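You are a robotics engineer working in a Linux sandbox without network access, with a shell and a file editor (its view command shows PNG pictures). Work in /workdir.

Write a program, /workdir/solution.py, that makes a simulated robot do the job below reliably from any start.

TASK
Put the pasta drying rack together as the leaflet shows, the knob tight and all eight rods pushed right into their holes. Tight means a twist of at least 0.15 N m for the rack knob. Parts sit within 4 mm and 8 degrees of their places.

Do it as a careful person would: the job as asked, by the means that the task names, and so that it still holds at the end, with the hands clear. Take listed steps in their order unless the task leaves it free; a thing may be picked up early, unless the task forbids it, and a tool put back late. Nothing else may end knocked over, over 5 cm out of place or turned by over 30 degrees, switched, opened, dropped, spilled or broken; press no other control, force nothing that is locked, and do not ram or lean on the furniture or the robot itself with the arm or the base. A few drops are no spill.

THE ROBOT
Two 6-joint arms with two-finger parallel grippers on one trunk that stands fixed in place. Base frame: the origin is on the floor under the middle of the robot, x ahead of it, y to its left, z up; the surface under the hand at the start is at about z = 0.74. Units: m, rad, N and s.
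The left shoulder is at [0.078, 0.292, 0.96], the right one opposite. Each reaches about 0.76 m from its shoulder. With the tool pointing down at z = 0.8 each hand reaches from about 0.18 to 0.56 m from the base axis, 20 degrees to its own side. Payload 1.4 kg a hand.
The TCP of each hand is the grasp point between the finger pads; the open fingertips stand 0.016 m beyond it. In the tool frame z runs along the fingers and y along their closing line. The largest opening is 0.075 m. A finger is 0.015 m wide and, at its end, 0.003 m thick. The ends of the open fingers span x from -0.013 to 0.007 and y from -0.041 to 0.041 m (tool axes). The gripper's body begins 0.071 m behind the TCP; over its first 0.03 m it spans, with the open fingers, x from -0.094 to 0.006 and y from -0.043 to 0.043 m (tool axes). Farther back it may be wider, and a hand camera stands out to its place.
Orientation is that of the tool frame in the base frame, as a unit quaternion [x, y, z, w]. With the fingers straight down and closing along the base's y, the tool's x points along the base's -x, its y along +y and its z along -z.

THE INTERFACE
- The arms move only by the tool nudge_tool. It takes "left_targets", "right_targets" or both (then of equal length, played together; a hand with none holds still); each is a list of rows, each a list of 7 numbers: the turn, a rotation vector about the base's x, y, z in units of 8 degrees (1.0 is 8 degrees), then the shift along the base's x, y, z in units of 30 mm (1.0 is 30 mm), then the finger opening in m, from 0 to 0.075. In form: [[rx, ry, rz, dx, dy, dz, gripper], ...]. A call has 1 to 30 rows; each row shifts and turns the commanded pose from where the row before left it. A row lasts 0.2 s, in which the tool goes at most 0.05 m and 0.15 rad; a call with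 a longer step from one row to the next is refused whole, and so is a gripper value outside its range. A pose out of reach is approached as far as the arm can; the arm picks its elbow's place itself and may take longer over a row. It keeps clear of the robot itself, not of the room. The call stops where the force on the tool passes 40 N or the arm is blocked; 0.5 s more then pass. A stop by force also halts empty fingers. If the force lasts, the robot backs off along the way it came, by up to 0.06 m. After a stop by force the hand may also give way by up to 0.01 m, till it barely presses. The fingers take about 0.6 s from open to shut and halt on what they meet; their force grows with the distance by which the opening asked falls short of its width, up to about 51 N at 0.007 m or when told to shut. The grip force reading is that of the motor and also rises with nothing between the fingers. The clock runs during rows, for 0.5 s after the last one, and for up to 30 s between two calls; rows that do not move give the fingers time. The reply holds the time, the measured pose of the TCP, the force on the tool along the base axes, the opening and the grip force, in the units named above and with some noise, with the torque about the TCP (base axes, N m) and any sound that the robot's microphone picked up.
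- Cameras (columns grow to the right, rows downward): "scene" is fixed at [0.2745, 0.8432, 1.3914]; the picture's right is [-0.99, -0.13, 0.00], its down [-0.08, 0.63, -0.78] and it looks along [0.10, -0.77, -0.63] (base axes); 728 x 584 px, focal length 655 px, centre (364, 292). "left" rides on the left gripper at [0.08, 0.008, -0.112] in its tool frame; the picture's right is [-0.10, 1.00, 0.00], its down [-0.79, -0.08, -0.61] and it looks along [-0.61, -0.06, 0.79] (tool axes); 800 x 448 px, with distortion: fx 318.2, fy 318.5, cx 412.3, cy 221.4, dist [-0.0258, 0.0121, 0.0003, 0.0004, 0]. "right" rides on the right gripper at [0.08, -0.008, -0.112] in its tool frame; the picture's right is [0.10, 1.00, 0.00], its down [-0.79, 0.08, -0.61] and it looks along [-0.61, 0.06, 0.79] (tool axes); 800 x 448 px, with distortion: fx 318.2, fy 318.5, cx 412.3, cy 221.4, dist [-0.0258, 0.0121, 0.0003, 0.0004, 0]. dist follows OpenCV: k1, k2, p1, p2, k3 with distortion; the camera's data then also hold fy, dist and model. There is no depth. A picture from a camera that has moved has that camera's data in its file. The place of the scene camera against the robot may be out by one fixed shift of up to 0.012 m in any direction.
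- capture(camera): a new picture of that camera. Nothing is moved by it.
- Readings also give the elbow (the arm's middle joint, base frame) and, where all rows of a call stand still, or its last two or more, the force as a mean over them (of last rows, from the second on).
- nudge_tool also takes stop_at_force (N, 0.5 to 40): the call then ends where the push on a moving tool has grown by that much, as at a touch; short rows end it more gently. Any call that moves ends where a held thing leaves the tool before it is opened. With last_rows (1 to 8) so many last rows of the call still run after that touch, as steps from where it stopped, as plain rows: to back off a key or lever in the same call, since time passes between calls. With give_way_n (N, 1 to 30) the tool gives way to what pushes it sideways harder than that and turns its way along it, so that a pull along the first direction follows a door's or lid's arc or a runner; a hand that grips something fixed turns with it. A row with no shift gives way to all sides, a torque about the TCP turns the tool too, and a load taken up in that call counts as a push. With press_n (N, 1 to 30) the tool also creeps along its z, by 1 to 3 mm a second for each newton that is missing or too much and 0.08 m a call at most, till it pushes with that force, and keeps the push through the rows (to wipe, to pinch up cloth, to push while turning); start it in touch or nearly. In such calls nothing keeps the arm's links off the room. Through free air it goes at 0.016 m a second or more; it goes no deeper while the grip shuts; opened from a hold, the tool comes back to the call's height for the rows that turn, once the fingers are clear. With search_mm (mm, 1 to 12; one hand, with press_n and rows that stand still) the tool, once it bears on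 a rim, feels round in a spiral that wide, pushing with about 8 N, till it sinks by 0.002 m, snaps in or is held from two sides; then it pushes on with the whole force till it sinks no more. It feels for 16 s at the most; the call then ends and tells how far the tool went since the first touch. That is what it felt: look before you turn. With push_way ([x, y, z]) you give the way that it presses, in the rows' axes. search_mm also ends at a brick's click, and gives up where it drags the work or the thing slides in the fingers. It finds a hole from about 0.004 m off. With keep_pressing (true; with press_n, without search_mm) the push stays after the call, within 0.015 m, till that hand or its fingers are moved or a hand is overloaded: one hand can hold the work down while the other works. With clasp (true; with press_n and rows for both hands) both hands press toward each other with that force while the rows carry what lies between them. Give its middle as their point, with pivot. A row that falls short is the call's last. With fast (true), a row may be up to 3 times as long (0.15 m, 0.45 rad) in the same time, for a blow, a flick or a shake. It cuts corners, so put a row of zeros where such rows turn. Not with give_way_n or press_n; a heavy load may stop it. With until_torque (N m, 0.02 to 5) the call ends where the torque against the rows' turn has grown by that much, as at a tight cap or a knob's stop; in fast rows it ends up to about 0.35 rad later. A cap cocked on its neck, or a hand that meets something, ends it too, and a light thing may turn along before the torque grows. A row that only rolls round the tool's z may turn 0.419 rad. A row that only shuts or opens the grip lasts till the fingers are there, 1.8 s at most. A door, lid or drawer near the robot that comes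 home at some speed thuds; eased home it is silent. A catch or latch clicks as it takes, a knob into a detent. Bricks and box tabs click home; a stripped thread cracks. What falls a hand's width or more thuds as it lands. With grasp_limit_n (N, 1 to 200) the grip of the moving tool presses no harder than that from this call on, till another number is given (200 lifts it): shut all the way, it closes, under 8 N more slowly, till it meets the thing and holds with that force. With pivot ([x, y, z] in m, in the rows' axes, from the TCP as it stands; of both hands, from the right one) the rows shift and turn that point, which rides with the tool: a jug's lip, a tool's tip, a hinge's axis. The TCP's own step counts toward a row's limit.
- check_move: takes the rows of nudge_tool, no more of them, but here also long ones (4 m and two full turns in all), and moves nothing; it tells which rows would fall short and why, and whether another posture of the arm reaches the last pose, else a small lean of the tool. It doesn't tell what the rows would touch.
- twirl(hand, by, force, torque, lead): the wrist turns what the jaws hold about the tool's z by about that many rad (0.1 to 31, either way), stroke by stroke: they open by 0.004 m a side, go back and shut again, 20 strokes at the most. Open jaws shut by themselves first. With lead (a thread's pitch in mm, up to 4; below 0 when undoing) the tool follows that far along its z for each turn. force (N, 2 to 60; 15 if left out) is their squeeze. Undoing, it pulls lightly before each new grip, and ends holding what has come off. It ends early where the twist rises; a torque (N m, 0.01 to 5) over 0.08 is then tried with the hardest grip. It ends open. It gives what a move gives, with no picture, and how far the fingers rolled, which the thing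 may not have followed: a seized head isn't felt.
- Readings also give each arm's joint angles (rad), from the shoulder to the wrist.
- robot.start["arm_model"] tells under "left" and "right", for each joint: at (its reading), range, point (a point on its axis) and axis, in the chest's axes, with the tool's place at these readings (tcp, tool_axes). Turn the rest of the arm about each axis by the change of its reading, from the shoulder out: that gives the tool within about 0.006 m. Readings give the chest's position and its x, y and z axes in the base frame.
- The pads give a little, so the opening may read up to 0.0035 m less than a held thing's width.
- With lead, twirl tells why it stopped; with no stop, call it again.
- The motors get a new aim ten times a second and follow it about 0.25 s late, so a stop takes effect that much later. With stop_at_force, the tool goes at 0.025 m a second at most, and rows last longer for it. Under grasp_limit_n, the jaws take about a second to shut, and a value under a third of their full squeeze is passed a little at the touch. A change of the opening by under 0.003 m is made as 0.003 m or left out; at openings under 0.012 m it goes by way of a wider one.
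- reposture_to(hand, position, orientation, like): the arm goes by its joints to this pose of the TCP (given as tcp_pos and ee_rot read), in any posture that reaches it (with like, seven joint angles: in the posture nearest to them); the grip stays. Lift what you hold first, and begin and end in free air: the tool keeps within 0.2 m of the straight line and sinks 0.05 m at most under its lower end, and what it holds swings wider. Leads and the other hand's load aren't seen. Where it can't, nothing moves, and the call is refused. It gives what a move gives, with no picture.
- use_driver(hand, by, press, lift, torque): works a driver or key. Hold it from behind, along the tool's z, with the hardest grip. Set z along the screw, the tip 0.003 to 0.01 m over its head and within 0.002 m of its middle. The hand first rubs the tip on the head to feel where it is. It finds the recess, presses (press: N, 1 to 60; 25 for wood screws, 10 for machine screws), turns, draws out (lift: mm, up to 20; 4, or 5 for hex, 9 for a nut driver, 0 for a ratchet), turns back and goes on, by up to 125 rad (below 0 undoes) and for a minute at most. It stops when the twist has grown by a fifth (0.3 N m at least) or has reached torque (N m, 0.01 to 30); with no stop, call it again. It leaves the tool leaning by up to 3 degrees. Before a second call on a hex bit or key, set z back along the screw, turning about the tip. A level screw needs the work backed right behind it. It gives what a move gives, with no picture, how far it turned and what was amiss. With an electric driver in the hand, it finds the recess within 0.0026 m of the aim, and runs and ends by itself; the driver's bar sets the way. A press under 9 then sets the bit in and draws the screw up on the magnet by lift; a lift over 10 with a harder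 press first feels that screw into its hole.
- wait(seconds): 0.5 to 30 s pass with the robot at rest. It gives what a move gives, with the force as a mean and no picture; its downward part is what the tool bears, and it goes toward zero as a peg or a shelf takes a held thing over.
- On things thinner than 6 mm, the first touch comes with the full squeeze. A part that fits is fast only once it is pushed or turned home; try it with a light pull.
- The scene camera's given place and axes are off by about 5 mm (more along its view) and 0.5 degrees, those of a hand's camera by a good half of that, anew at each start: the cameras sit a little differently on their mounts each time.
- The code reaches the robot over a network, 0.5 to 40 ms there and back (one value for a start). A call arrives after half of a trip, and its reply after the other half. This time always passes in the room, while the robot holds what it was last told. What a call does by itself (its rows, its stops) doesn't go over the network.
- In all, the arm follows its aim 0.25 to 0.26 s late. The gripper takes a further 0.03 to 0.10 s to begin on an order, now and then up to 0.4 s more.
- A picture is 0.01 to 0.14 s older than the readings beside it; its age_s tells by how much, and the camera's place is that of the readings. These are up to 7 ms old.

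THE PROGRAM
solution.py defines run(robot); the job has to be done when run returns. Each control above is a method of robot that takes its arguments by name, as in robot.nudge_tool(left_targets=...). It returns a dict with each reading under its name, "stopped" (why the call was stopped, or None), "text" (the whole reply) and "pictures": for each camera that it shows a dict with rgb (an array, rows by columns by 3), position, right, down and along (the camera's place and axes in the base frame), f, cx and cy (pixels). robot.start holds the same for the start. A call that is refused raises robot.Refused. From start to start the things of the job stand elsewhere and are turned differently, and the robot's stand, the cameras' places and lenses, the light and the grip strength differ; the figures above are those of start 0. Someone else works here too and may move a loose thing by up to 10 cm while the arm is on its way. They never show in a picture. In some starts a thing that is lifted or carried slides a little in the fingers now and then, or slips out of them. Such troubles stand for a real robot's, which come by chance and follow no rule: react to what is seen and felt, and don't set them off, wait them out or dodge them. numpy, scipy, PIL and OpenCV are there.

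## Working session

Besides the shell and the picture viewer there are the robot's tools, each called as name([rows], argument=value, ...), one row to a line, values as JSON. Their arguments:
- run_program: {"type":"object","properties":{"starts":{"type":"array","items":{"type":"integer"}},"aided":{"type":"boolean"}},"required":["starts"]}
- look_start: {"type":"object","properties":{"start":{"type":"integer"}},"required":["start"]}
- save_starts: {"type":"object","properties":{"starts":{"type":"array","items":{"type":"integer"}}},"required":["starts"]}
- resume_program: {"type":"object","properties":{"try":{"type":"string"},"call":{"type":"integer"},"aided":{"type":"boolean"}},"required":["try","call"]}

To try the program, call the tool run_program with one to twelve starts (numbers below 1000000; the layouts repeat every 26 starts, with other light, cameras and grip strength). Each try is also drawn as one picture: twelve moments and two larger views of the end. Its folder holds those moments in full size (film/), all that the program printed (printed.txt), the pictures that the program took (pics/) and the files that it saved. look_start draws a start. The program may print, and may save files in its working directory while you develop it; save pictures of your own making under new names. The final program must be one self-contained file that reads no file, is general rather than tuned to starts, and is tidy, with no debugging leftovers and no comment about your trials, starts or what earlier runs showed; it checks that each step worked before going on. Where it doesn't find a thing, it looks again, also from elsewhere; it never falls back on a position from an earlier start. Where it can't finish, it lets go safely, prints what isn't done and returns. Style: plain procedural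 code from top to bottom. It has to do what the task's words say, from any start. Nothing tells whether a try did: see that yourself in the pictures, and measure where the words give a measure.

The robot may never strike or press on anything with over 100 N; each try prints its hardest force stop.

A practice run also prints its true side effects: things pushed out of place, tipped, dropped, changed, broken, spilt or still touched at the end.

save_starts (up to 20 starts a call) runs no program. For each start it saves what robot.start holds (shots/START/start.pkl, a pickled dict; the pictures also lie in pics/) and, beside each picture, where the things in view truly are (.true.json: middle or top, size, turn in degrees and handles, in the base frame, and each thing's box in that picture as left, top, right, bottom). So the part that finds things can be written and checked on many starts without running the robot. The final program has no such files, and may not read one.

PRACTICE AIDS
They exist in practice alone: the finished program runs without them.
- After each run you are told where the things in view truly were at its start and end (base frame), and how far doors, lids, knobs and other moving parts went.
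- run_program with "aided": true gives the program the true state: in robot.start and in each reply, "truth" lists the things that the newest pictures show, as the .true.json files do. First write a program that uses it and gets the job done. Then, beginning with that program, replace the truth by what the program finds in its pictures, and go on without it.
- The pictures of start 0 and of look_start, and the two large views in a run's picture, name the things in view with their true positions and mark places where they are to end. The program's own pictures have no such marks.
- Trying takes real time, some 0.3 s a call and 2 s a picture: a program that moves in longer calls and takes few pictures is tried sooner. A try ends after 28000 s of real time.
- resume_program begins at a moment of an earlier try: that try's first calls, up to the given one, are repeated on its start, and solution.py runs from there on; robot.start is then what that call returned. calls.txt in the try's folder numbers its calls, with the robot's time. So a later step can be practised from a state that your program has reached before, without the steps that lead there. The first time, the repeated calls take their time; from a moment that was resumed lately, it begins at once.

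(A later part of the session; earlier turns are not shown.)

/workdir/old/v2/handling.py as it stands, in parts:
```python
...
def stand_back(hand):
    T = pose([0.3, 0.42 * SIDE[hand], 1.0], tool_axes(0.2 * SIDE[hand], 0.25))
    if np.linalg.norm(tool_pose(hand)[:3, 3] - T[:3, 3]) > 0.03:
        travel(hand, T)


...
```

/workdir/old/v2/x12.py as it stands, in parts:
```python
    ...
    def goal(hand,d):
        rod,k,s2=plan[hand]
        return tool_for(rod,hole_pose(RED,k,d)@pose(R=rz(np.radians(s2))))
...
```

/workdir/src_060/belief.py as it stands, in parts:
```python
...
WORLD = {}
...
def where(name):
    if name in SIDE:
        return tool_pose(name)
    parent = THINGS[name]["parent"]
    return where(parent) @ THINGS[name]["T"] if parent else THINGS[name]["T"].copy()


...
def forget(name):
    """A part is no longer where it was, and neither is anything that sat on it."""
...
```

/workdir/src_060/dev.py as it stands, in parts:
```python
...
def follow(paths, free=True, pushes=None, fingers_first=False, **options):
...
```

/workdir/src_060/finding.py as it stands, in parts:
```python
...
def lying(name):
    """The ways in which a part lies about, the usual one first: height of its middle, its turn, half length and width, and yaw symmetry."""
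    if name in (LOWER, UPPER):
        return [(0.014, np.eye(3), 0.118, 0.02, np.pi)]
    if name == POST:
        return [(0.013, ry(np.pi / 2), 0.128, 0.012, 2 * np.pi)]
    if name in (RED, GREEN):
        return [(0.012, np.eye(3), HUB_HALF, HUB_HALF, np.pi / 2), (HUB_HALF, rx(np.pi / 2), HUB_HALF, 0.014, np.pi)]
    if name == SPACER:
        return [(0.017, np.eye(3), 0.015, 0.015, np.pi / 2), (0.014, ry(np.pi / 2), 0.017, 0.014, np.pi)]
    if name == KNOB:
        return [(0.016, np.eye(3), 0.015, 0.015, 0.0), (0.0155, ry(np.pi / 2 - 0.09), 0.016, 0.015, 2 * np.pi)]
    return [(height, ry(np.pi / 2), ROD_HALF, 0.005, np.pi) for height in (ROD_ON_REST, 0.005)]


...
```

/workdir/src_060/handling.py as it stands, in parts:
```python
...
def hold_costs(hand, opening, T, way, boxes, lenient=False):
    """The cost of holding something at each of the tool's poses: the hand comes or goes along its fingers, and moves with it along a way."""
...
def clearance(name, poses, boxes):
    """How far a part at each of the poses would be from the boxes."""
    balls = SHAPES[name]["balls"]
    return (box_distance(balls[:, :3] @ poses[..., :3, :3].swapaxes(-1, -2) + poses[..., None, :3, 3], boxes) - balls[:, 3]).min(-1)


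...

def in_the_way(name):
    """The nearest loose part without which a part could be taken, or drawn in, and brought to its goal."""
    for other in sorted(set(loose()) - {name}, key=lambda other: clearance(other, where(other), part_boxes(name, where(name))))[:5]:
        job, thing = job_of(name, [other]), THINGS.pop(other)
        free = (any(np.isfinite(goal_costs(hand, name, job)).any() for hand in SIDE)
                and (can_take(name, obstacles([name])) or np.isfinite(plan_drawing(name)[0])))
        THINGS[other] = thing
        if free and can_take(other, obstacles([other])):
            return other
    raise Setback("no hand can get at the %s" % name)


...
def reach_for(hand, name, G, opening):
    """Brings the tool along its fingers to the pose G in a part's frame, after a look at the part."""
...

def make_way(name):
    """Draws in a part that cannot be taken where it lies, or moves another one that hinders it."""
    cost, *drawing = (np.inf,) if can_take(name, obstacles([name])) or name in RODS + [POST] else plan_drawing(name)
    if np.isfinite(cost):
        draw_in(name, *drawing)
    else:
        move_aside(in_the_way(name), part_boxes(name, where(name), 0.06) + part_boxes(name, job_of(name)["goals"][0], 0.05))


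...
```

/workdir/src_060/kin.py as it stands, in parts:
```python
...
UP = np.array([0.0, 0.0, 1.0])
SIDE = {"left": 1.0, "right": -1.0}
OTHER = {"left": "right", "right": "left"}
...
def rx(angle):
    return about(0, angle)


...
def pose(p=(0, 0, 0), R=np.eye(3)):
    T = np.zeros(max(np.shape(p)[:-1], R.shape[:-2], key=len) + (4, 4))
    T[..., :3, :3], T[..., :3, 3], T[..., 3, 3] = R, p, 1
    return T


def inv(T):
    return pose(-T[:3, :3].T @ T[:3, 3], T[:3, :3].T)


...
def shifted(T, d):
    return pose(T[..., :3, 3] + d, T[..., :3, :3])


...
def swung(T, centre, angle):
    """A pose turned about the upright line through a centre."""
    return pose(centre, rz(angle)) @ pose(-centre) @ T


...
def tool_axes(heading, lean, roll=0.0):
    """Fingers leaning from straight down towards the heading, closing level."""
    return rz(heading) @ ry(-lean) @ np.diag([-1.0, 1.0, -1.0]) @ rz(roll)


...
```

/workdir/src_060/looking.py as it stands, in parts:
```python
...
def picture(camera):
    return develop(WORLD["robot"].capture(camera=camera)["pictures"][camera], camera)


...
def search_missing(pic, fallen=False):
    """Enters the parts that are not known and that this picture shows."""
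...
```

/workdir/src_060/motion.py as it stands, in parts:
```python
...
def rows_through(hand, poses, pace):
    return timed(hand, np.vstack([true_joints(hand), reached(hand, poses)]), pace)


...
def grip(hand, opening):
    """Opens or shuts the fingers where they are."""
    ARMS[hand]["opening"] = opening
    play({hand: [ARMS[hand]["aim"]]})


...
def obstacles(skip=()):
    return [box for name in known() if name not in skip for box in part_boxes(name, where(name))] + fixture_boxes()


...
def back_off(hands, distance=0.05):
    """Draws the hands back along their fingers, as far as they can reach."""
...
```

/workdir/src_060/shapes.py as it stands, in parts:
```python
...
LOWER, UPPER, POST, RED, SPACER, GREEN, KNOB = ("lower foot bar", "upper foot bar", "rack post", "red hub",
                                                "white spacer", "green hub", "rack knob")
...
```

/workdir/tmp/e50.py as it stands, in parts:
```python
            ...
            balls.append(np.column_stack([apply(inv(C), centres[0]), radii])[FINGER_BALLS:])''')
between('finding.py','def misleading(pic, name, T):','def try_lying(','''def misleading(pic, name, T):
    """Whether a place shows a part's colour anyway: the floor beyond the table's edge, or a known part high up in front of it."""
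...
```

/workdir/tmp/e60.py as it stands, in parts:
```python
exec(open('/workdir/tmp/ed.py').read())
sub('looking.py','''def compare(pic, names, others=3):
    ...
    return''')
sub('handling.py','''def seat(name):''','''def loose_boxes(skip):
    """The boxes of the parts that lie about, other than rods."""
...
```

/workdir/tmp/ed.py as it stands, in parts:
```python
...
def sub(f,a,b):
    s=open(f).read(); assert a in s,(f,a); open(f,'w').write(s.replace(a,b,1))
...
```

```bash
cd /workdir; cat src/looking.py; sed -n 1,140p src/belief.py; cat tmp/lib.py; cat tmp/ed.py
```

```text
# ---------------------------------------------------------------- looking

OVERVIEWS = [(0.30, 0.23, 1.0, -8, 4), (0.40, 0.24, 0.98, -45, 12), (0.36, 0.30, 0.96, 22, 6), (0.44, 0.14, 0.99, -25, 22),
             (0.29, 0.15, 0.95, -55, -4), (0.33, 0.40, 0.96, -15, -2)]
AGREES, ABSENT = 0.62, 0.35


def picture(camera):
    return develop(WORLD["robot"].capture(camera=camera)["pictures"][camera], camera)


def overview_pose(hand, index):
    x, y, z, heading, lean = OVERVIEWS[index]
    return pose([x, y * SIDE[hand], z], tool_axes(np.radians(heading) * SIDE[hand], np.radians(lean)))


def search_missing(pic, fallen=False):
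    """Enters the parts that are not known and that this picture shows."""
    before = known()
    if len(WORLD["rests"]) < 2:
        search_rests(pic)
    search(pic, [name for name in missing() if name not in RODS], fallen)
    for rod in [name for name in missing() if name in RODS and len(WORLD["rests"]) == 2]:
        search(pic, [rod], fallen, 0.8)
    if len(known()) > len(before):
        measure(pic, [name for name in known() if name not in before])


def tell_bars_apart(pic, evidence):
    """From straight above the two bars look alike; slanting views show which has its notch upward.

    Adds this picture's to the evidence that they are named rightly, and swaps them where it falls below zero."""
    if LOWER in THINGS and UPPER in THINGS:
        places, poses = {name: THINGS.pop(name) for name in (LOWER, UPPER)}, {}
        for name, other in ((LOWER, UPPER), (UPPER, LOWER)):
            scores = [try_place(pic, bar, places[name]["T"], [0.002, 0.002, 0.001, 0.005, 0.005, 0.01])[0] for bar in (name, other)]
            evidence += (scores[0] - scores[1]) * (max(scores) > 0.7)
            poses[other] = places[name]["T"]
        THINGS.update(places)
        if evidence < 0:
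            for name, T in poses.items():
                enter(name, T)
    return abs(evidence)


def survey():
    """Finds the table, the leaflet and all parts afresh, and learns how the arms and cameras truly stand.

    A part counts as sure once a second picture shows it too; until then, a picture that does not show it has it looked for again."""
    for name in known():
        forget(name)
    WORLD["rests"], pic = [], picture("scene")
    leaflets, edges, evidence, sure = [find_leaflet(pic)], [find_table_edge(pic)], 0.0, set(RODS)
    WORLD["leaflet"] = leaflets[0][1]
    search_missing(pic)
    for index in range(len(OVERVIEWS)):
        for hand in SIDE:
            if index > 2:
                travel(OTHER[hand], overview_pose(OTHER[hand], 0))
            travel(hand, overview_pose(hand, index))
            pic = picture(hand)
            aim_camera(pic, known())
            scores = measure(pic, known())
            agreeing = {name for name in scores if scores[name] > 0.75}
            if len(agreeing) >= 2:
                sure |= agreeing
                for name in [name for name in scores if name not in sure and scores[name] < AGREES]:
                    forget(name)
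                search_missing(pic)
                evidence = tell_bars_apart(pic, evidence)
        pic = picture("scene")
        measure(pic, known())
        search_missing(pic)
        if index < 2:
            leaflets.append(find_leaflet(pic))
            edges.append(find_table_edge(pic))
            WORLD["leaflet"] = max(leaflets, key=lambda found: found[0])[1]
        if index >= 1 and not missing() and sure == set(SHAPES):
            break
    if missing():
        raise Setback("not found: %s" % ", ".join(missing()))
    for rest, rods in zip(WORLD["rests"], (RODS[:4], RODS[4:])):
        rest[:2, 3] = np.mean([where(rod)[:2, 3] for rod in rods], 0)
    places = np.array([where(name)[:3, 3] for name in known()])
    WORLD["table"] = min(max(edges)[1], places[:, 0].min()), places[:, 1].min() - 0.06, places[:, 1].max() + 0.06


def look_nearby(pic, name):
    """Looks whether a part that a picture does not show at its place has been moved to another."""
    thing = THINGS.pop(name)
    search(pic, [name], False, 0.8)
    if name in THINGS and np.linalg.norm((where(name) - thing["T"])[:3, 3]) < 0.13:
        measure(pic, [name])
    else:
        THINGS[name] = thing


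def compare(pic, names, others=3):
    """Measures the named things in a picture, with a few near them that steady the camera's pose; returns how well they agree."""
    eye = camera_state(pic)[0][:3, 3]
    rest = sorted(view_of(pic, [name for name in known() if name not in names]), key=lambda name: np.linalg.norm(where(name)[:3, 3] - eye))
    scores = measure(pic, list(names) + rest[:others], AGREES)
    for name in rest[:others]:
        if scores.get(name, 1) < ABSENT and name in loose() and name not in RODS and max(scores.values()) > 0.75:
            look_nearby(pic, name)
    return [scores.get(name, 0.0) for name in names]


def look(camera, names):
    return compare(picture(camera), names)


def viewing_pose(hand, point, heading, lean, distance, angle):
    """The tool's pose from which its camera sees a point at a distance, so many degrees off the fingers' direction."""
    R = tool_axes(heading, np.radians(lean))
    sight = np.array([-np.sin(np.radians(angle)), 0, np.cos(np.radians(angle))])
    return pose(point - R @ (ARMS[hand]["mount"][:3, 3] + distance * sight), R)


def seen_from(hand, q, names, point):
    """How much of the named things' edges near a point the hand's camera would see from these joint angles."""
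    now, ARMS[hand]["q"] = ARMS[hand]["q"], readings_for(hand, q)
    views = view_of(dict(WORLD["robot"].start["pictures"][hand], camera=hand), names)
    ARMS[hand]["q"] = now
    return [views[name]["weight"] @ np.exp(-np.linalg.norm(apply(where(name), views[name]["X"]) - point, axis=1) / 0.08)
            if name in views else 0.0 for name in names]


def watch(hand, names, point, coming=(), anew=False):
    """Takes a hand to where its camera has a good view of the named things near a point, across the other camera's view or, anew, its own.

    The other arm may yet go to the joint angles in coming."""
    tilts = (25, 40, 55) if point[2] < TABLE + 0.1 else (55, 70)
    views = list(product((0, 25, -25, 50, -50, 75, -75), tilts, (0.2, 0.24, 0.3, 0.38)))
    poses = np.array([viewing_pose(hand, point, bearing(hand, point) + np.radians(swing), lean, distance, 17) for swing, lean, distance in views])
    Q, room = joints_for(hand, poses)
    gap = gaps(hand, Q, OPEN, obstacles(carried(hand)), load_balls(hand), [true_joints(OTHER[hand]), *coming])
    other_sight = unit(camera_state({"camera": hand if anew else OTHER[hand]})[0][:3, 3] - point)
    options = []
    for i in np.flatnonzero((room > 0.08) & (gap > 0.02)):
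        repeat = abs(unit(apply(poses[i], ARMS[hand]["mount"][:3, 3]) - point) @ other_sight)
        options.append((4 * views[i][2] + (5 if anew else 1.5) * repeat + 0.25 * np.abs(Q[i] - ARMS[hand]["q"]).max(), i))
    if not options:
        raise Setback("the %s hand finds no place to look from" % hand)
    best = min((cost - np.log(np.add(seen_from(hand, Q[i], names, point), 1)).sum(), i) for cost, i in sorted(options)[:25])[1]
    ARMS[hand]["opening"] = ARMS[hand]["opening"] if carried(hand) else OPEN
    travel(hand, poses[best])


# ---------------------------------------------------------------- what is known: one Kalman filter for arms, cameras and parts

STIFFNESS = np.array([80.0, 80.0, 80.0, 10.0, 10.0, 10.0])
# An arm's error figures: each joint's offset, flex, play, backlash and slack; then its trim, its stand and its camera's mount.
OFFSET, SLACK, TRIM, STAND, MOUNT = slice(0, 6), slice(24, 30), slice(30, 33), slice(33, 39), slice(39, 45)
SLACK_SIZE = np.array([0.8, 0.5, 0.5, 1.1, 1.1, 1.1]) * 1e-3
ARM_ERRORS = 1e-3 * np.concatenate([np.zeros(6), [0, 0.8, 0.5, 7, 7, 0], [0, 0, 0, 1, 2, 0], [-2.5, -0.4, -0.1, -0.1, -0.6, -0.5], np.zeros(21)])
ARM_DOUBT = 1e-3 * np.concatenate([[15, 15, 15, 55, 50, 50], [0.5, 0.7, 1, 5, 6, 3], [0, 0, 0, 1.5, 1.5, 1], [1.2, 0.4, 0.3, 0.5, 0.5, 0.5],
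                                   1e3 * SLACK_SIZE, [5, 5, 5], [2.5, 2.5, 2.5, 12, 12, 5], [2.5, 2.5, 4.5, 6, 6, 6]])
LINK_CENTRES = np.array([[0, 1, 0, 0, 0, 0], [0, 0.5, 0.5, 0, 0, 0], [0, 0, 0.5, 0.5, 0, 0], [0, 0, 0, 0.3, 0.7, 0], [0, 0, 0, 0, 1, 0], [0, 0, 0, 0, 1, 0]])
LINK_WEIGHTS = np.triu(np.tile(9.81 * np.array([0, 1.24, 0.85, 0.46, 0.35, 0.55]), (6, 1)))
NAMES = ["scene"] + list(SHAPES)
SLOT = {hand: slice(45 * i, 45 * i + 45) for i, hand in enumerate(SIDE)}
SLOT.update({name: slice(90 + 6 * i, 96 + 6 * i) for i, name in enumerate(NAMES)})
SIZE = 90 + 6 * len(NAMES)

ARMS = {}
THINGS = {}
WORLD = {}


def moved(T, twist):
    return T @ pose(twist[:3], turn(twist[3:]))


def skew(v):
    return np.array([[0, -v[2], v[1]], [v[2], 0, -v[0]], [-v[1], v[0], 0]])


def adjoint(T):
    A = np.zeros((6, 6))
    A[:3, :3] = A[3:, 3:] = T[:3, :3]
    A[:3, 3:] = skew(T[:3, 3]) @ T[:3, :3]
    return A


def arm_doubt(hand):
    """The covariance of an arm's error figures; its trim about cancels what the others do to the fingertips over the table."""
    T = pose([0.38, 0.2 * SIDE[hand], 0.85], tool_axes(-0.3 * SIDE[hand], 0))
    A = np.eye(45)
    A[TRIM, OFFSET] = -jacobian(hand, solve_arm(hand, T)[0])[:3]
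    A[TRIM, STAND][:, 3:] = skew(T[:3, 3] - arm_base(hand))
    return A @ np.diag(ARM_DOUBT ** 2) @ A.T


def error_terms(hand, q):
    """The matrix that turns an arm's error figures into the difference between true and read joint angles.

    The trim is a fixed shift of the TCP that the joints make up, which takes much of them where the elbow is nearly straight."""
    points, axes, T = chain(hand, q)
    centres = LINK_CENTRES @ points + np.array([0, 0, 0, 0, 0.03, 0.09])[:, None] * T[..., None, :3, 2]
    torque = cross(LINK_WEIGHTS @ centres - LINK_WEIGHTS.sum(1)[:, None] * points, axes)[..., 2] + ARMS[hand]["load"]
    J = np.concatenate([cross(axes, T[..., None, :3, 3] - points), axes], -1)
    one = np.ones_like(torque)
    terms = [np.eye(6) * d[..., None] for d in (one, torque - [0, 9, 4.2, 0, 0, 0], np.tanh(torque / 0.06), one * ARMS[hand]["way"], one)]
    return np.concatenate(terms + [np.linalg.solve(J @ J.swapaxes(-1, -2) + 1e-4 * np.eye(6), J[..., :3])], -1)


def true_joints(hand, q=None):
    q = ARMS[hand]["q"] if q is None else q
    return q + error_terms(hand, q) @ ARMS[hand]["errors"][:33]


def readings_for(hand, true):
    """The joint readings that go with true joint angles."""
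    q = true = np.asarray(true)
    for _ in range(25):
        miss = true - true_joints(hand, q)
        q = np.maximum(q + miss, [-9, -9, STRAIGHT + 0.25, -9, -9, -9])
        if np.abs(miss).max() < 2e-4:
            break
    return q


def stand_pose(hand):
    return moved(pose(arm_base(hand)), ARMS[hand]["errors"][STAND]) @ pose(-arm_base(hand))


def tool_state(hand):
    """The true pose of the tool, and its twist in the base frame for each figure of the filter."""
    q, stand = ARMS[hand]["q"], stand_pose(hand)
    terms = error_terms(hand, q)
    points, axes, T = chain(hand, q + terms @ ARMS[hand]["errors"][:33])
    J = np.zeros((6, SIZE))
    J[:, SLOT[hand]][:, :33] = adjoint(stand) @ np.vstack([cross(points, axes).T, axes.T]) @ terms
    J[:, SLOT[hand]][:, STAND] = adjoint(pose(arm_base(hand)))
    return stand @ T, J


def tool_pose(hand):
    return stand_pose(hand) @ forward(hand, true_joints(hand))


def joints_for(hand, T):
    """The true joint angles for poses of the tool, and the room left to the limits of these and of their readings."""
    true, room = solve_arm(hand, inv(stand_pose(hand)) @ T)
    inward = np.maximum(0.0, rz(-SIDE[hand] * true[..., 0])[..., 0] @ -ARMS[hand]["errors"][TRIM]) / 0.129
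    read_bend = np.maximum(0.3, 1.24 * np.sqrt(inward))
    spare = true[..., 2] - STRAIGHT - read_bend - inward / read_bend
    room = np.array(np.minimum(np.where(room < 0, room, limit_room(true)), 0.04 + np.minimum(spare, 0.25 * spare)))
    close = (room > 0) & (limit_room(true) < 0.35)
    room[close] = np.minimum(room[close], limit_room(2 * true[close] - true_joints(hand, true[close])))
    return true, room


def state(name):
    """The pose of a hand or a thing, and its twist in the base frame for each figure of the filter."""
    if name in SIDE:
        return tool_state(name)
    thing = THINGS[name]
    T, J = state(thing["parent"]) if thing["parent"] else (np.eye(4), np.zeros((6, SIZE)))
    T = T @ thing["T"]
    J[:, SLOT[name]] += adjoint(T)
    return T, J


def where(name):
    if name in SIDE:
        return tool_pose(name)
    parent = THINGS[name]["parent"]
    return where(parent) @ THINGS[name]["T"] if parent else THINGS[name]["T"].copy()


def mount_pose(hand):
    return moved(ARMS[hand]["mount"], ARMS[hand]["errors"][MOUNT])


def camera_state(pic):
    if pic["camera"] == "scene":
        return state("scene")
    hand = pic["camera"]
    T, J = tool_state(hand)
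    T = T @ mount_pose(hand)
    J[:, SLOT[hand]][:, MOUNT] += adjoint(T)
    return T, J


def known():
import pickle,json,time,sys,types
for f in ('head','kin','shapes','vision','belief','finding','motion','looking','handling','task'): exec(compile(open(f'/workdir/src/{f}.py').read(),f,'exec'))
np.set_printoptions(precision=3,suppress=True,linewidth=200)
def true_pose(t):
    y=np.radians(t['yaw'])
    if t['name']=='rack post': R=rz(y)@rx(-np.pi/2)
    elif t['name']=='drying rod': R=rz(y)@ry(np.pi/2)
    else: R=rz(y)
    return pose(t['centre'],R)
def draw(pic,Ss,sc=1):
    im=cv2.resize(pic['rgb'],None,fx=sc,fy=sc,interpolation=cv2.INTER_CUBIC)
    for S in Ss:
        for i,(u,v) in enumerate(S['uv']):
            cv2.circle(im,(int(round(((u+.5)*sc-.5)*4)),int(round(((v+.5)*sc-.5)*4))),3,(0,255,255),-1,cv2.LINE_AA,2)
    return im
def save(f,im): cv2.imwrite('/workdir/tmp/'+f,im[...,::-1])
def load_truth(s):
    st=pickle.load(open(f'/workdir/shots/{s}/start.pkl','rb'));begin(types.SimpleNamespace(start=st))
    TR={}
    for c in('scene','left','right'):
        for t in json.load(open(f'/workdir/shots/{s}/pics/000_{c}.true.json'))['things']: TR[(t['name'],tuple(t['centre']))]=t
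    for t in TR.values():
        if t['name'] in SHAPES: enter(t['name'],true_pose(t))
    for side in (1,-1):
        rods=[t for t in TR.values() if t['name']=='drying rod' and t['centre'][1]*side>0]
        assert len(rods)==4
        rest=pose([*np.mean([t['centre'] for t in rods],0)[:2],TABLE],rz(np.radians(rods[0]['yaw'])))
        for rod,o in zip(RODS[4*len(WORLD['rests']):],ROD_ROW): enter(rod,rest@pose([0,o,ROD_ON_REST],ry(np.pi/2)))
        WORLD['rests'].append(rest)
    return st,TR
def load_ck(path):
    arms,things,world,start=pickle.load(open(path,'rb'))
    ARMS.update(arms);THINGS.clear();THINGS.update(things);WORLD.update(world);WORLD['robot']=types.SimpleNamespace(start=start)
def load_pic(f):
    p=json.load(open(f+'.json')); p['rgb']=cv2.imread(f+'.png')[...,::-1].copy()
    return develop(p,f.split('_')[-1])
def free_fit(p,camera,C0=None,doubt=(.006,.02)):
    """true camera pose for a picture with things fixed"""
    saved=snapshot(); P=WORLD['P']; 
    if C0 is not None:
        M=inv(ARMS[camera]['mount'])@inv(tool_pose(camera))@C0
        e=ARMS[camera]['errors'].copy(); e[MOUNT]=np.concatenate([M[:3,3],turn_vector(M)]); ARMS[camera]['errors']=e
    pic=develop(p,camera); i=np.arange(SIZE)[SLOT[camera]][MOUNT]
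    for k in range(2):
        WORLD['P']=np.zeros((SIZE,SIZE)); WORLD['P'][i,i]=np.array([doubt[0]]*3+[doubt[1]]*3)**2
        sc,_=fit_picture(pic,[n for n in THINGS if n in SHAPES and n not in RODS])
    C=camera_state(pic)[0]; restore(saved); WORLD['P']=P
    return C,sc
def pic_of(run,call):
    import glob
    caps=[int(l.split()[0]) for l in open('/workdir/runs/%s/calls.txt'%run) if l.strip().endswith('capture')]
    files=[f for f in sorted(glob.glob('/workdir/runs/%s/pics/*.png'%run),key=lambda f:int(f.split('/')[-1].split('_')[0])) if '/000_' not in f]
    return load_pic(files[caps.index(call)-len(caps)][:-4])
import os; os.chdir('/workdir/src')
def sub(f,a,b):
    s=open(f).read(); assert a in s,(f,a); open(f,'w').write(s.replace(a,b,1))
def between(f,a,b,new):
    s=open(f).read(); i=s.index(a); j=s.index(b,i) if b else len(s); open(f,'w').write(s[:i]+new+s[j:])
```

```bash
cd /workdir; sed -n 1,339p src/motion.py
```

```text
# ---------------------------------------------------------------- moving soft, rubbing joints

FRICTION = np.array([4.0, 11.0, 7.5, 5.5, 6.0, 4.7]) * 1e-3
JOINT_STEP = np.array([0.12, 0.14, 0.16, 0.14, 0.15, 0.2])
LEVER = np.array([0.55, 0.6, 0.45, 0.3, 0.2, 0.15])
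MASS = {LOWER: 0.14, UPPER: 0.14, POST: 0.08, RED: 0.05, GREEN: 0.05, SPACER: 0.015, KNOB: 0.015}
AIM_LOST = np.diag([0.015] * 3 + [0.05] * 3) ** 2
ARMS_APART = 0.02
OPEN = 0.075


class Setback(Exception):
    """A step did not go as planned."""


def read_joints(reply, hand):
    """The joint readings, sharpened with the more finely given place of the TCP."""
    q = np.delete(np.array(reply[hand + "_joint angles"], float), 2)
    J = jacobian(hand, q)[:3]
    return q + J.T @ np.linalg.solve(J @ J.T + 0.06 * np.eye(3), reply[hand + "_tcp_pos"] - forward(hand, q)[:3, 3])


def begin(robot):
    start = robot.start
    WORLD.update({"robot": robot, "P": np.zeros((SIZE, SIZE)), "table tint": {}, "rests": [], "leaflet": None, "table": (0, -1, 1), "site": None,
                  "rack": [], "tight": False, "pair": {}, "chosen": {}, "holes": {}, "home": set(), "inspected": False,
                  "rounds": 0, "failures": 0, "chance": np.random.default_rng(1)})
    THINGS.clear()
    for hand in SIDE:
        q = read_joints(start, hand)
        ARMS[hand] = {"q": q, "aim": forward(hand, q), "errors": ARM_ERRORS.copy(), "way": np.zeros(6), "load": np.zeros(6), "push": np.zeros(6),
                      "friction": FRICTION.copy(), "droop": np.zeros(6),
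                      "lag doubt": np.diag(np.concatenate([0.25 * FRICTION, np.full(6, 0.002), np.full(6, 0.004)]) ** 2),
                      "width": start[hand + "_grip_width"], "opening": OPEN,
                      "mount": inv(forward(hand, q)) @ stated_pose(start["pictures"][hand])}
        WORLD["P"][SLOT[hand], SLOT[hand]] = arm_doubt(hand)
    put("scene", stated_pose(start["pictures"]["scene"]), [0.008] * 3 + [0.008] * 3)


def ask(control, **arguments):
    """Calls one of the robot's controls and takes in the readings of its reply."""
    reply = getattr(WORLD["robot"], control)(**arguments)
    for hand in SIDE:
        note_joints(hand, read_joints(reply, hand))
        ARMS[hand]["width"] = reply[hand + "_grip_width"]
    return reply


def carried(hand):
    return [name for name in THINGS if carrier(name) == hand]


def load_torque(hand, q, push):
    """The torque on the joints from what the hand carries, and from its push on the world: a force and a moment at the TCP."""
    torque = -jacobian(hand, q).T @ push
    for name in carried(hand):
        if THINGS[name]["parent"] == hand:
            torque -= 9.81 * MASS.get(name, 0.007) * jacobian(hand, q, THINGS[name]["T"][:3, 3])[2]
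    return torque


def play(aims, **options):
    """Sends each hand's commanded poses, a row each; returns the last reply."""
    count = max(len(poses) for poses in aims.values())
    rows = {}
    for hand, poses in aims.items():
        poses = [ARMS[hand]["aim"]] + poses + poses[-1:] * (count - len(poses))
        rows[hand] = [np.roll(step_between(A, B), 3) / np.repeat([np.radians(8), 0.03], 3) for A, B in zip(poses, poses[1:])]
    pieces = [int(max(max(np.linalg.norm(r[i][:3]) / 1.07, np.linalg.norm(r[i][3:]) / 1.66) for r in rows.values())) + 1 for i in range(count)]
    rows = {hand: [[*map(float, row / n), ARMS[hand]["opening"]] for row, n in zip(rows[hand], pieces) for _ in range(n)] for hand in rows}
    for first in range(0, sum(pieces), 30):
        reply = ask("nudge_tool", **{hand + "_targets": rows[hand][first:first + 30] for hand in rows}, **options)
        if "out of reach" in reply["text"]:
            reply["stopped"] = reply["stopped"] or "an arm fell short"
        if reply["stopped"]:
            for hand in SIDE:
                lose_aim(hand)
            return reply
    for hand in aims:
        ARMS[hand]["aim"] = aims[hand][-1]
    return reply


def lose_aim(hand):
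    """After the robot has set the commanded pose by itself, it is taken to lie where the tool is."""
    ARMS[hand]["aim"] = forward(hand, ARMS[hand]["q"])
    ARMS[hand]["lag doubt"][12:, 12:] += AIM_LOST


def joint_lag(hand):
    """How far each joint is commanded beyond where it is."""
    arm = ARMS[hand]
    return np.linalg.solve(jacobian(hand, true_joints(hand)), step_between(forward(hand, arm["q"]), arm["aim"]))


def pull_on(hand):
    """How far each joint is pulled towards slipping, from -1 to 1."""
    arm = ARMS[hand]
    return np.clip((joint_lag(hand) - arm["droop"] + load_torque(hand, true_joints(hand), arm["push"]) / STIFFNESS) / arm["friction"], -1, 1)


def leading_aims(hand, Q, push):
    """Commanded poses that lead the wanted joint angles by droop, load and friction, while the push changes to a new one.

    Also gives how each joint is last pulled."""
    arm, last, pull, aims = ARMS[hand], true_joints(hand), pull_on(hand), []
    for q, reading, wrench in zip(Q, readings_for(hand, Q), np.linspace(arm["push"], push, len(Q) + 1)[1:]):
        pull = np.clip(pull + (q - last) / 0.001, -1, 1)
        lead = arm["droop"] + arm["friction"] * pull - load_torque(hand, q, wrench) / STIFFNESS
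        aims.append(displaced(forward(hand, reading), jacobian(hand, q) @ lead))
        last = q
    return aims, pull


def learn_lag(hand, pull, steps):
    """Refines the joints' friction and droop, and the commanded pose itself, from where a move through free air has ended."""
    arm = ARMS[hand]
    way, P = np.abs(steps).sum(0), arm["lag doubt"]
    keep = np.repeat([1, np.exp(-way.sum()), 1], 6)
    fresh = np.concatenate([0.1 * FRICTION * min(way.sum(), 1), np.sqrt(1 - keep[6:12] ** 2) * [2, 3, 4, 4, 2, 2] * 1e-3, np.full(6, 1e-4)])
    P = P * np.outer(keep, keep) + np.diag(fresh ** 2)
    guess = keep * np.concatenate([arm["friction"], arm["droop"], np.zeros(6)])
    used = (np.abs(pull) == 1) & (way > 0.0015)
    J = jacobian(hand, true_joints(hand))
    H, weakest = np.hstack([np.diag(pull), np.eye(6), np.linalg.inv(J)])[used], np.linalg.svd(J)[2][-1, used]
    noise = np.eye(len(H)) * (0.0013 + 0.04 * np.abs(steps[-2:]).max()) ** 2 + 0.007 ** 2 * np.outer(weakest, weakest)
    miss = (joint_lag(hand) + arm["load"] / STIFFNESS)[used] - H @ guess
    if miss @ np.linalg.solve(H @ P @ H.T + noise, miss) > 60:
        P[12:, 12:] += AIM_LOST
    gain = np.linalg.solve(H @ P @ H.T + noise, H @ P).T
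    guess = guess + gain @ miss
    arm.update({"friction": np.clip(guess[:6], 0.4 * FRICTION, 2.2 * FRICTION), "droop": guess[6:12],
                "aim": displaced(arm["aim"], -guess[12:]), "lag doubt": P - gain @ H @ P})


def follow(paths, free=True, pushes=None, fingers_first=False, **options):
    """Leads each hand along rows of joint angles, at whose end it pushes as given. A stop that was not asked for is a setback."""
    starts = {hand: true_joints(hand) for hand in paths}
    pushes = pushes or dict.fromkeys(paths, np.zeros(6))
    led = {hand: leading_aims(hand, Q, pushes[hand]) for hand, Q in paths.items()}
    reply = play({hand: [ARMS[hand]["aim"]] * fingers_first + aims for hand, (aims, _) in led.items()}, **options)
    for hand, Q in paths.items():
        push = np.zeros(6) if reply["stopped"] else pushes[hand]
        ARMS[hand].update(push=push, load=load_torque(hand, ARMS[hand]["q"], push))
        if free and not reply["stopped"]:
            learn_lag(hand, led[hand][1], np.diff([starts[hand], *Q], axis=0))
    if reply["stopped"] and not options:
        raise Setback("a move was stopped: %s" % reply["stopped"])
    return reply


def timed(hand, Q, pace=1.0):
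    """Rows along a line of joint angles that start and end gently, and over which the joints' errors change slowly."""
    poses = forward(hand, Q)
    steps = np.array([step_between(A, B) for A, B in zip(poses, poses[1:])])
    effort = np.max([np.linalg.norm(steps[:, :3], axis=1) / 0.04, np.linalg.norm(steps[:, 3:], axis=1) / 0.125,
                     np.abs(np.diff(Q, axis=0) / JOINT_STEP).max(1)], 0) / pace
    effort = np.maximum(effort, np.abs(np.diff(Q - readings_for(hand, Q), axis=0)).max(1) / 0.014) + 1e-6
    along = np.concatenate([[0], np.cumsum(effort)])
    count = int(np.ceil(along[-1] + 1.4))
    steps = np.minimum(1, np.minimum(0.45 * np.arange(1, count + 1), 0.28 * np.arange(count, 0, -1)))
    return np.column_stack([np.interp(np.cumsum(steps) / steps.sum() * along[-1], along, column) for column in np.transpose(Q)])


def reached(hand, poses):
    """The joint angles for poses of the tool."""
    Q, room = joints_for(hand, np.asarray(poses))
    if room.min() < 0.012:
        raise Setback("a pose lies out of the %s arm's reach" % hand)
    return Q


def rows_through(hand, poses, pace):
    return timed(hand, np.vstack([true_joints(hand), reached(hand, poses)]), pace)


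def straight_rows(hand, T, pace):
    A = tool_pose(hand)
    step = step_between(A, T)
    count = int(np.linalg.norm(step / np.repeat([0.012, 0.08], 3))) + 1
    return rows_through(hand, [displaced(A, step * (i + 1) / count) for i in range(count)], pace)


def go_straight(hand, T, pace=0.5, free=True):
    return follow({hand: straight_rows(hand, T, pace)}, free)


def fine_step(hand, T, point, weights):
    """The joint step that best brings the tool to T, seeing that every joint that moves lands a little off, more so if it turns back.

    The point is in the tool frame; the weights turn its miss, and that of the tool's turn, into shares of what is allowed."""
    miss = weights @ step_between(tool_pose(hand) @ pose(point), T @ pose(point))
    J = weights @ jacobian(hand, true_joints(hand), point)
    best, pull = (miss @ miss, np.zeros(6)), pull_on(hand)
    for used in list(product((False, True), repeat=6))[1:]:
        K, step = J[:, list(used)], np.zeros(6)
        step[list(used)] = np.linalg.solve(K.T @ K + 50 * np.eye(K.shape[1]), K.T @ miss)
        landing = np.multiply(used, 0.0008 + 0.08 * ARMS[hand]["friction"] * np.abs(np.sign(step) - pull))
        cost = np.sum((J @ step - miss) ** 2) + np.sum((J * landing) ** 2)
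        if cost < best[0] and np.abs(step[list(used)]).min() > 0.002:
            best = (cost, step)
    return np.linalg.norm(miss), best[1]


def allowing(across, along, angle, way=UP):
    """Weights for a miss across and along a way, and for a miss in the turn."""
    return block_diag((np.eye(3) - np.outer(way, way)) / across + np.outer(way, way) / along, np.eye(3) / angle)


def settle(aims, tries=2):
    """Corrects each hand that is farther from its aim (pose, point, weights) than is allowed."""
    for _ in range(tries):
        steps = {hand: fine_step(hand, *aim) for hand, aim in aims.items()}
        paths = {hand: timed(hand, true_joints(hand) + [0 * step, step], 0.5) if miss > 12 else [true_joints(hand) + step]
                 for hand, (miss, step) in steps.items() if miss > 1 and step.any()}
        if paths:
            follow(paths)


def grip(hand, opening):
    """Opens or shuts the fingers where they are."""
    ARMS[hand]["opening"] = opening
    play({hand: [ARMS[hand]["aim"]]})


# ---------------------------------------------------------------- keeping clear of things

def fixture_boxes():
    """The leaflet and the rods' rests, each a plate with two ridges."""
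    boxes = [] if WORLD["leaflet"] is None else [(WORLD["leaflet"], np.array([0.055, 0.23, 0.16]))]
    for rest in WORLD["rests"]:
        boxes.append((rest @ pose([0, 0, 0.003]), np.array([0.06, 0.09, 0.003])))
        boxes += [(rest @ pose([x, 0, 0.01]), np.array([0.006, 0.088, 0.01])) for x in (-0.046, 0.046)]
    return boxes


def obstacles(skip=()):
    return [box for name in known() if name not in skip for box in part_boxes(name, where(name))] + fixture_boxes()


def balls_of(name, T):
    return np.column_stack([apply(T, SHAPES[name]["balls"][:, :3]), SHAPES[name]["balls"][:, 3]])


def load_balls(hand):
    return np.vstack([NO_BALLS] + [balls_of(name, inv(tool_pose(hand)) @ where(name)) for name in carried(hand)])


def arm_gaps(hand, centres, radii, other):
    """For each set of an arm's balls, the gap to the other arm at its rows of joint angles."""
    others, sizes = arm_balls(OTHER[hand], np.asarray(other), ARMS[OTHER[hand]]["width"])
    apart = (cdist(centres.reshape(-1, 3), others.reshape(-1, 3)) - np.tile(sizes, len(others))).min(1)
    return (apart.reshape(len(centres), -1) - radii).min(1) - ARMS_APART


def gaps(hand, Q, width, boxes, extra=NO_BALLS, other=()):
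    """For each set of joint angles, the least gap (up to 0.05 m) between the arm with extra balls and the table, the trunk,
    the boxes and the other arm at its rows of joint angles. The arm's bulk keeps farther off than the fingers do."""
    Q = np.asarray(Q)
    centres, radii = arm_balls(hand, Q.reshape(-1, 6), width, extra)
    radii = radii + np.where(radii > 0.0185, 0.005, 0)
    front = FINGER_BALLS + len(PALM) + len(extra) + 3
    gap = (np.minimum(box_distance(centres, boxes), centres[..., 2] - TABLE) - radii).min(1)
    gap = np.minimum(gap, (box_distance(centres[:, :front], TRUNK_BOXES) - radii[:front]).min(1))
    if len(other):
        gap = np.minimum(gap, arm_gaps(hand, centres, radii, other))
    return np.minimum(gap, 0.05).reshape(Q.shape[:-1])


def joint_line(vias):
    pieces = [np.linspace(a, b, int(np.abs(b - a) @ LEVER / 0.03) + 2)[1:] for a, b in zip(vias, vias[1:])]
    return np.vstack([vias[0]] + pieces)


def route(hand, goal, margin=0.03):
    """A line of joint angles from where the arm is to the goal that keeps clear of everything."""
    start, chance = true_joints(hand), WORLD["chance"]
    around = max(ARMS[hand]["width"], ARMS[hand]["opening"]), obstacles(carried(hand)), load_balls(hand), [true_joints(OTHER[hand])]
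    ends = gaps(hand, [start, goal], *around)
    low, high = np.minimum(LOW + [0.2, 0.2, 1.2, 0.2, 0.2, 0.2], np.minimum(start, goal)), np.maximum(HIGH - 0.2, np.maximum(start, goal))

    def shortfall(vias):
        Q = joint_line([start] + vias + [goal])
        tools = forward(hand, Q)[:, :3, 3]
        need = np.minimum(*[end - 0.002 + 0.25 * np.linalg.norm(tools - tools[i], axis=1) for i, end in ((0, ends[0]), (-1, ends[1]))])
        lack = np.minimum(need, margin) - gaps(hand, Q, *around)
        return 60 * max(lack.max(), 0) + 0.1 * np.abs(np.diff(Q, axis=0)).max(1).sum(), lack.max(), vias

    def raised(q, up, back):
        T = forward(hand, q)
        T = shifted(T, up * UP - back * unit((T[:3, 3] - arm_base(hand)) * [1, 1, 0]))
        return np.clip(solve_arm(hand, T)[0], low, high)

    best = shortfall([])
    for attempt in range(260):
        if best[1] <= 0 and (not best[2] or attempt >= 10) or best[1] < 0.3 * margin and attempt >= 100:
            break
        if attempt < 10 or attempt % 3 == 0 or not best[2]:
            up, back = chance.uniform(0, 0.04 + 0.03 * min(attempt, 8), 2), chance.uniform(-0.02, 0.03 * min(attempt, 8), 2)
            f = chance.uniform(0, 0.4)
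            vias = [raised(start + f * (goal - start), up[0], back[0]), raised(goal + f * (start - goal), up[1], back[1])]
        else:
            vias = [np.clip(q + chance.normal(0, chance.choice([0.06, 0.15, 0.4]), 6) * chance.integers(0, 2, 6), low, high) for q in best[2]]
        best = min(best, shortfall(vias), key=lambda b: b[0])
    if best[1] > 0.7 * margin:
        raise Setback("the %s arm finds no clear way" % hand)
    return joint_line([start] + best[2] + [goal])


def travel(hand, T):
    follow({hand: timed(hand, route(hand, reached(hand, T)))})


def back_off(hands, distance=0.05):
    """Draws the hands back along their fingers, as far as they can reach."""
    paths = {}
    for hand in hands:
        poses = np.array([backed(tool_pose(hand), d) for d in np.arange(distance, 0, -0.01)[::-1]])
        poses = poses[np.minimum.accumulate(joints_for(hand, poses)[1]) > 0.012]
        paths[hand] = rows_through(hand, poses, 0.5) if len(poses) else [true_joints(hand)]
    follow(paths)


def ease_off(hand, way):
    """Takes a hand that is close to something along a way, as far as it can reach without coming closer to anything."""
    poses = np.array([shifted(tool_pose(hand), part * way) for part in np.linspace(0, 1, 7)])
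    Q, room = joints_for(hand, poses)
    gap = gaps(hand, Q, ARMS[hand]["width"], obstacles(carried(hand)))
    clear = np.logical_and.accumulate((room[1:] > 0.012) & (gap[1:] > min(gap[0], 0.007) - 0.0015 * (1 + WORLD["failures"])))
    if clear.any():
        follow({hand: rows_through(hand, poses[1:][clear], 0.25)}, False)


def stand_back(hand):
    T = pose([0.3, 0.42 * SIDE[hand], 1.0], tool_axes(0.2 * SIDE[hand], 0.25))
    if np.linalg.norm(tool_pose(hand)[:3, 3] - T[:3, 3]) > 0.03:
        travel(hand, T)
```

```bash
cd /workdir; cat > tmp/e61.py <<'EOF'
exec(open('/workdir/tmp/ed.py').read())
sub('finding.py','''        return [(0.014, np.eye(3), 0.118, 0.02, np.pi)]''','''        return [(0.014, np.eye(3), 0.118, 0.02, np.pi), (0.02, rx(np.pi / 2), 0.11, 0.014, 2 * np.pi)]''')
sub('handling.py','''def in_the_way(name):
    """The nearest loose part without which a part could be taken, or drawn in, and brought to its goal."""''','''def on_its_side(name):
    return name in (LOWER, UPPER) and abs(where(name)[2, 1]) > 0.9


def plan_righting(name):
    """How a bar that lies on its side can be rolled past its tipping point: the cost, the hand, the grasp and the bar's poses on the way."""
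    T, boxes, edge, plans = where(name), obstacles([name]), pose([0, -0.02, -0.014]), [(np.inf,)]
    holds = np.array([pose(R=rx(-np.pi / 2)) @ pose([x, 0, 0.012], tool_axes(heading, np.radians(lean)))
                      for x, heading, lean in product((-0.045, 0.045), (0, np.pi), range(0, 50, 8))])
    for hand, along, across, spin in product(SIDE, (0, 0.04, -0.04), (0, 0.03, -0.03, 0.06, -0.06), (0, 0.5, -0.5)):
        ends = [shifted(swung(T, T[:3, 3], f * spin), f * (along * T[:3, 0] + across * T[:3, 2]) + 0.004 * min(4 * f, 1) * UP)
                for f in np.linspace(0, 1, 9)]
        rolls = np.array([end @ edge @ pose(R=rx(-angle)) @ inv(edge) for end, angle in zip(ends + ends[-1:], [*np.linspace(0, 0.87, 9), np.pi / 2])])
        extra = 10 * np.hypot(along, across) + abs(spin)
        if extra < min(plan[0] for plan in plans) - 1 and clearance(name, rolls[3:], boxes).min() > 0.006 and rolls[-1, 0, 3] > WORLD["table"][0] + 0.03:
            costs = hold_costs(hand, 0.05, T @ holds, 0 * UP, boxes) + hold_costs(hand, 0.038, rolls[[4, 8], None] @ holds, 0 * UP, boxes).max(0)
            plans.append((costs.min() + extra, hand, holds[costs.argmin()], rolls[1:-1]))
    return min(plans, key=lambda plan: plan[0])


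def in_the_way(name):
    """The nearest loose part without which a part could be taken, or drawn in, and brought to its goal."""''')
sub('handling.py','''def make_way(name):
    """Draws in a part that cannot be taken where it lies, or moves another one that hinders it."""
''','''def right_bar(name, hand, G, rolls):
    """Rolls a bar that lies on its side until it falls on its lower face."""
    stand_back(OTHER[hand])
    reach_for(hand, name, G, 0.05)
    grip(hand, 0.0)
    forget(name)
    follow({hand: rows_through(hand, rolls @ G, 0.4)}, False)
    grip(hand, 0.038)
    back_off([hand], 0.07)
    search_missing(picture(hand), True)


def make_way(name):
    """Rights or draws in a part that cannot be taken as it lies, or moves another one that hinders it."""
    cost, *righting = plan_righting(name) if on_its_side(name) else (np.inf,)
    if np.isfinite(cost):
        return right_bar(name, *righting)
''')
EOF
python3 tmp/e61.py; grep -n "def swung" -A4 src/*.py; grep -n "def relabel" -A10 src/belief.py; ls runs/060_start328/ck | tail -8; tail -30 runs/060_start328/log.txt | cut -c1-200
```

```text
src/kin.py:70:def swung(T, centre, angle):
src/kin.py-71-    """A pose turned about the upright line through a centre."""
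src/kin.py-72-    return pose(centre, rz(angle)) @ pose(-centre) @ T
src/kin.py-73-
src/kin.py-74-
180:def relabel(name, T):
181-    """Gives a part the pose T, in which it looks the same as before."""
182-    S = inv(where(name)) @ T
183-    A, P = adjoint(inv(S)), WORLD["P"]
184-    THINGS[name]["T"] = THINGS[name]["T"] @ S
185-    P[SLOT[name], :] = A @ P[SLOT[name], :]
186-    P[:, SLOT[name]] = P[:, SLOT[name]] @ A.T
187-
188-
189-def forget(name):
190-    """A part is no longer where it was, and neither is anything that sat on it."""
214_m.pkl
217_m.pkl
218_m.pkl
221_m.pkl
222_m.pkl
223_m.pkl
224.pkl
224_m.pkl
[202 348s|707]   see scene  | 
[205 356s|715]   see right LO 0.89/0.8 PO 0.94/1.1 SP 0.97/0.7 GR 0.96/0.6 KN 0.90/0.7 r1 0.80/1.4 r2 0.66/1.3 r3 0.78/1.3 r4 0.75/1.2 | 
[205 356s|715]   see right  | 
[206 356s|718]   see scene LO 0.82/0.0 PO 0.96/0.0 SP 0.97/0.0 GR 0.97/0.0 KN 0.95/0.0 r1 0.86/0.0 r2 0.80/0.0 r3 0.75/0.0 r4 0.84/0.0 r5 0.93/0.0 r6 0.89/0.0 r7 0.90/0.0 r8 0.90/0.0 | 
[206 356s|718]   see scene  | 
[209 364s|726]   see left LO 0.80/0.5 PO 0.92/0.3 r1 0.83/0.2 r2 0.80/0.2 r3 0.74/0.3 r4 0.76/0.3 | 
[209 364s|726]   see left  | 
[210 364s|730]   see scene LO 0.86/0.0 PO 0.96/0.0 RE 0.95/0.0 SP 0.97/0.0 GR 0.96/0.0 KN 0.96/0.0 r1 0.86/0.0 r2 0.85/0.0 r3 0.75/0.0 r4 0.85/0.0 r5 0.94/0.0 r6 0.83/0.0 r7 0.90/0.0 | 
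[210 364s|730]   see scene  | 
[213 373s|738]   see right LO 0.91/0.6 RE 0.94/0.6 SP 0.96/0.7 GR 0.98/0.8 KN 0.96/0.7 r5 0.84/0.7 r6 0.71/0.7 | 
[213 373s|738]   see right  | 
[214 373s|742]   see scene LO 0.83/0.0 PO 0.95/0.0 SP 0.97/0.0 GR 0.97/0.0 KN 0.96/0.0 r1 0.86/0.0 r2 0.80/0.0 r3 0.75/0.0 r4 0.84/0.0 r5 0.92/0.0 r6 0.89/0.0 r7 0.90/0.0 r8 0.90/0.0 | 
[214 373s|743]   see scene  | 
[217 380s|750]   see left LO 0.87/0.9 PO 0.95/0.9 RE 0.96/0.9 SP 0.83/1.1 GR 0.87/1.3 KN 0.97/1.1 r1 0.80/1.0 r2 0.76/1.0 r3 0.80/1.0 r4 0.84/0.9 r5 0.90/1.0 | 
[217 380s|750]   see left  | 
[218 380s|754]   see scene PO 0.96/0.0 GR 0.96/0.0 r1 0.78/0.0 r2 0.80/0.0 r3 0.74/0.0 r4 0.84/0.0 | 
[218 380s|754]   see scene  | 
[221 386s|761]   see right LO 0.93/1.0 PO 0.88/1.4 RE 0.91/0.7 GR 0.97/0.9 r1 0.73/1.7 r2 0.75/1.7 r3 0.79/1.6 r5 0.83/0.6 r6 0.84/0.5 r7 0.85/0.5 r8 0.86/0.4 | 
[221 386s|761]   see right  | 
[222 386s|765]   see scene LO 0.84/0.0 PO 0.96/0.0 SP 0.97/0.0 GR 0.97/0.0 KN 0.95/0.0 r1 0.87/0.0 r2 0.85/0.0 r3 0.74/0.0 r4 0.85/0.0 r5 0.92/0.0 r6 0.89/0.0 r7 0.90/0.0 r8 0.90/0.0 | 
[222 386s|765]   see scene  | 
[222 386s|766] PRINT Setback: not found: upper foot bar
[222 386s|766] AT find_missing < next_step < next_step < work
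[222 386s|766] GET_CLEAR
[223 386s|768]   see left LO 0.70/0.3 PO 0.89/0.3 r1 0.85/0.5 r2 0.84/0.5 r3 0.83/0.4 r4 0.85/0.4 | 
[223 386s|768]   see left  | 
[224 386s|772]   see right LO 0.92/0.6 PO 0.88/0.2 RE 0.91/0.2 GR 0.96/0.4 r1 0.65/0.3 r2 0.73/0.3 r3 0.81/0.2 r5 0.86/0.3 r6 0.85/0.3 r7 0.86/0.3 r8 0.87/0.3 | 
[224 386s|772]   see right  | 
[224 386s|773] STEP
[224 386s|773] ABORT
```

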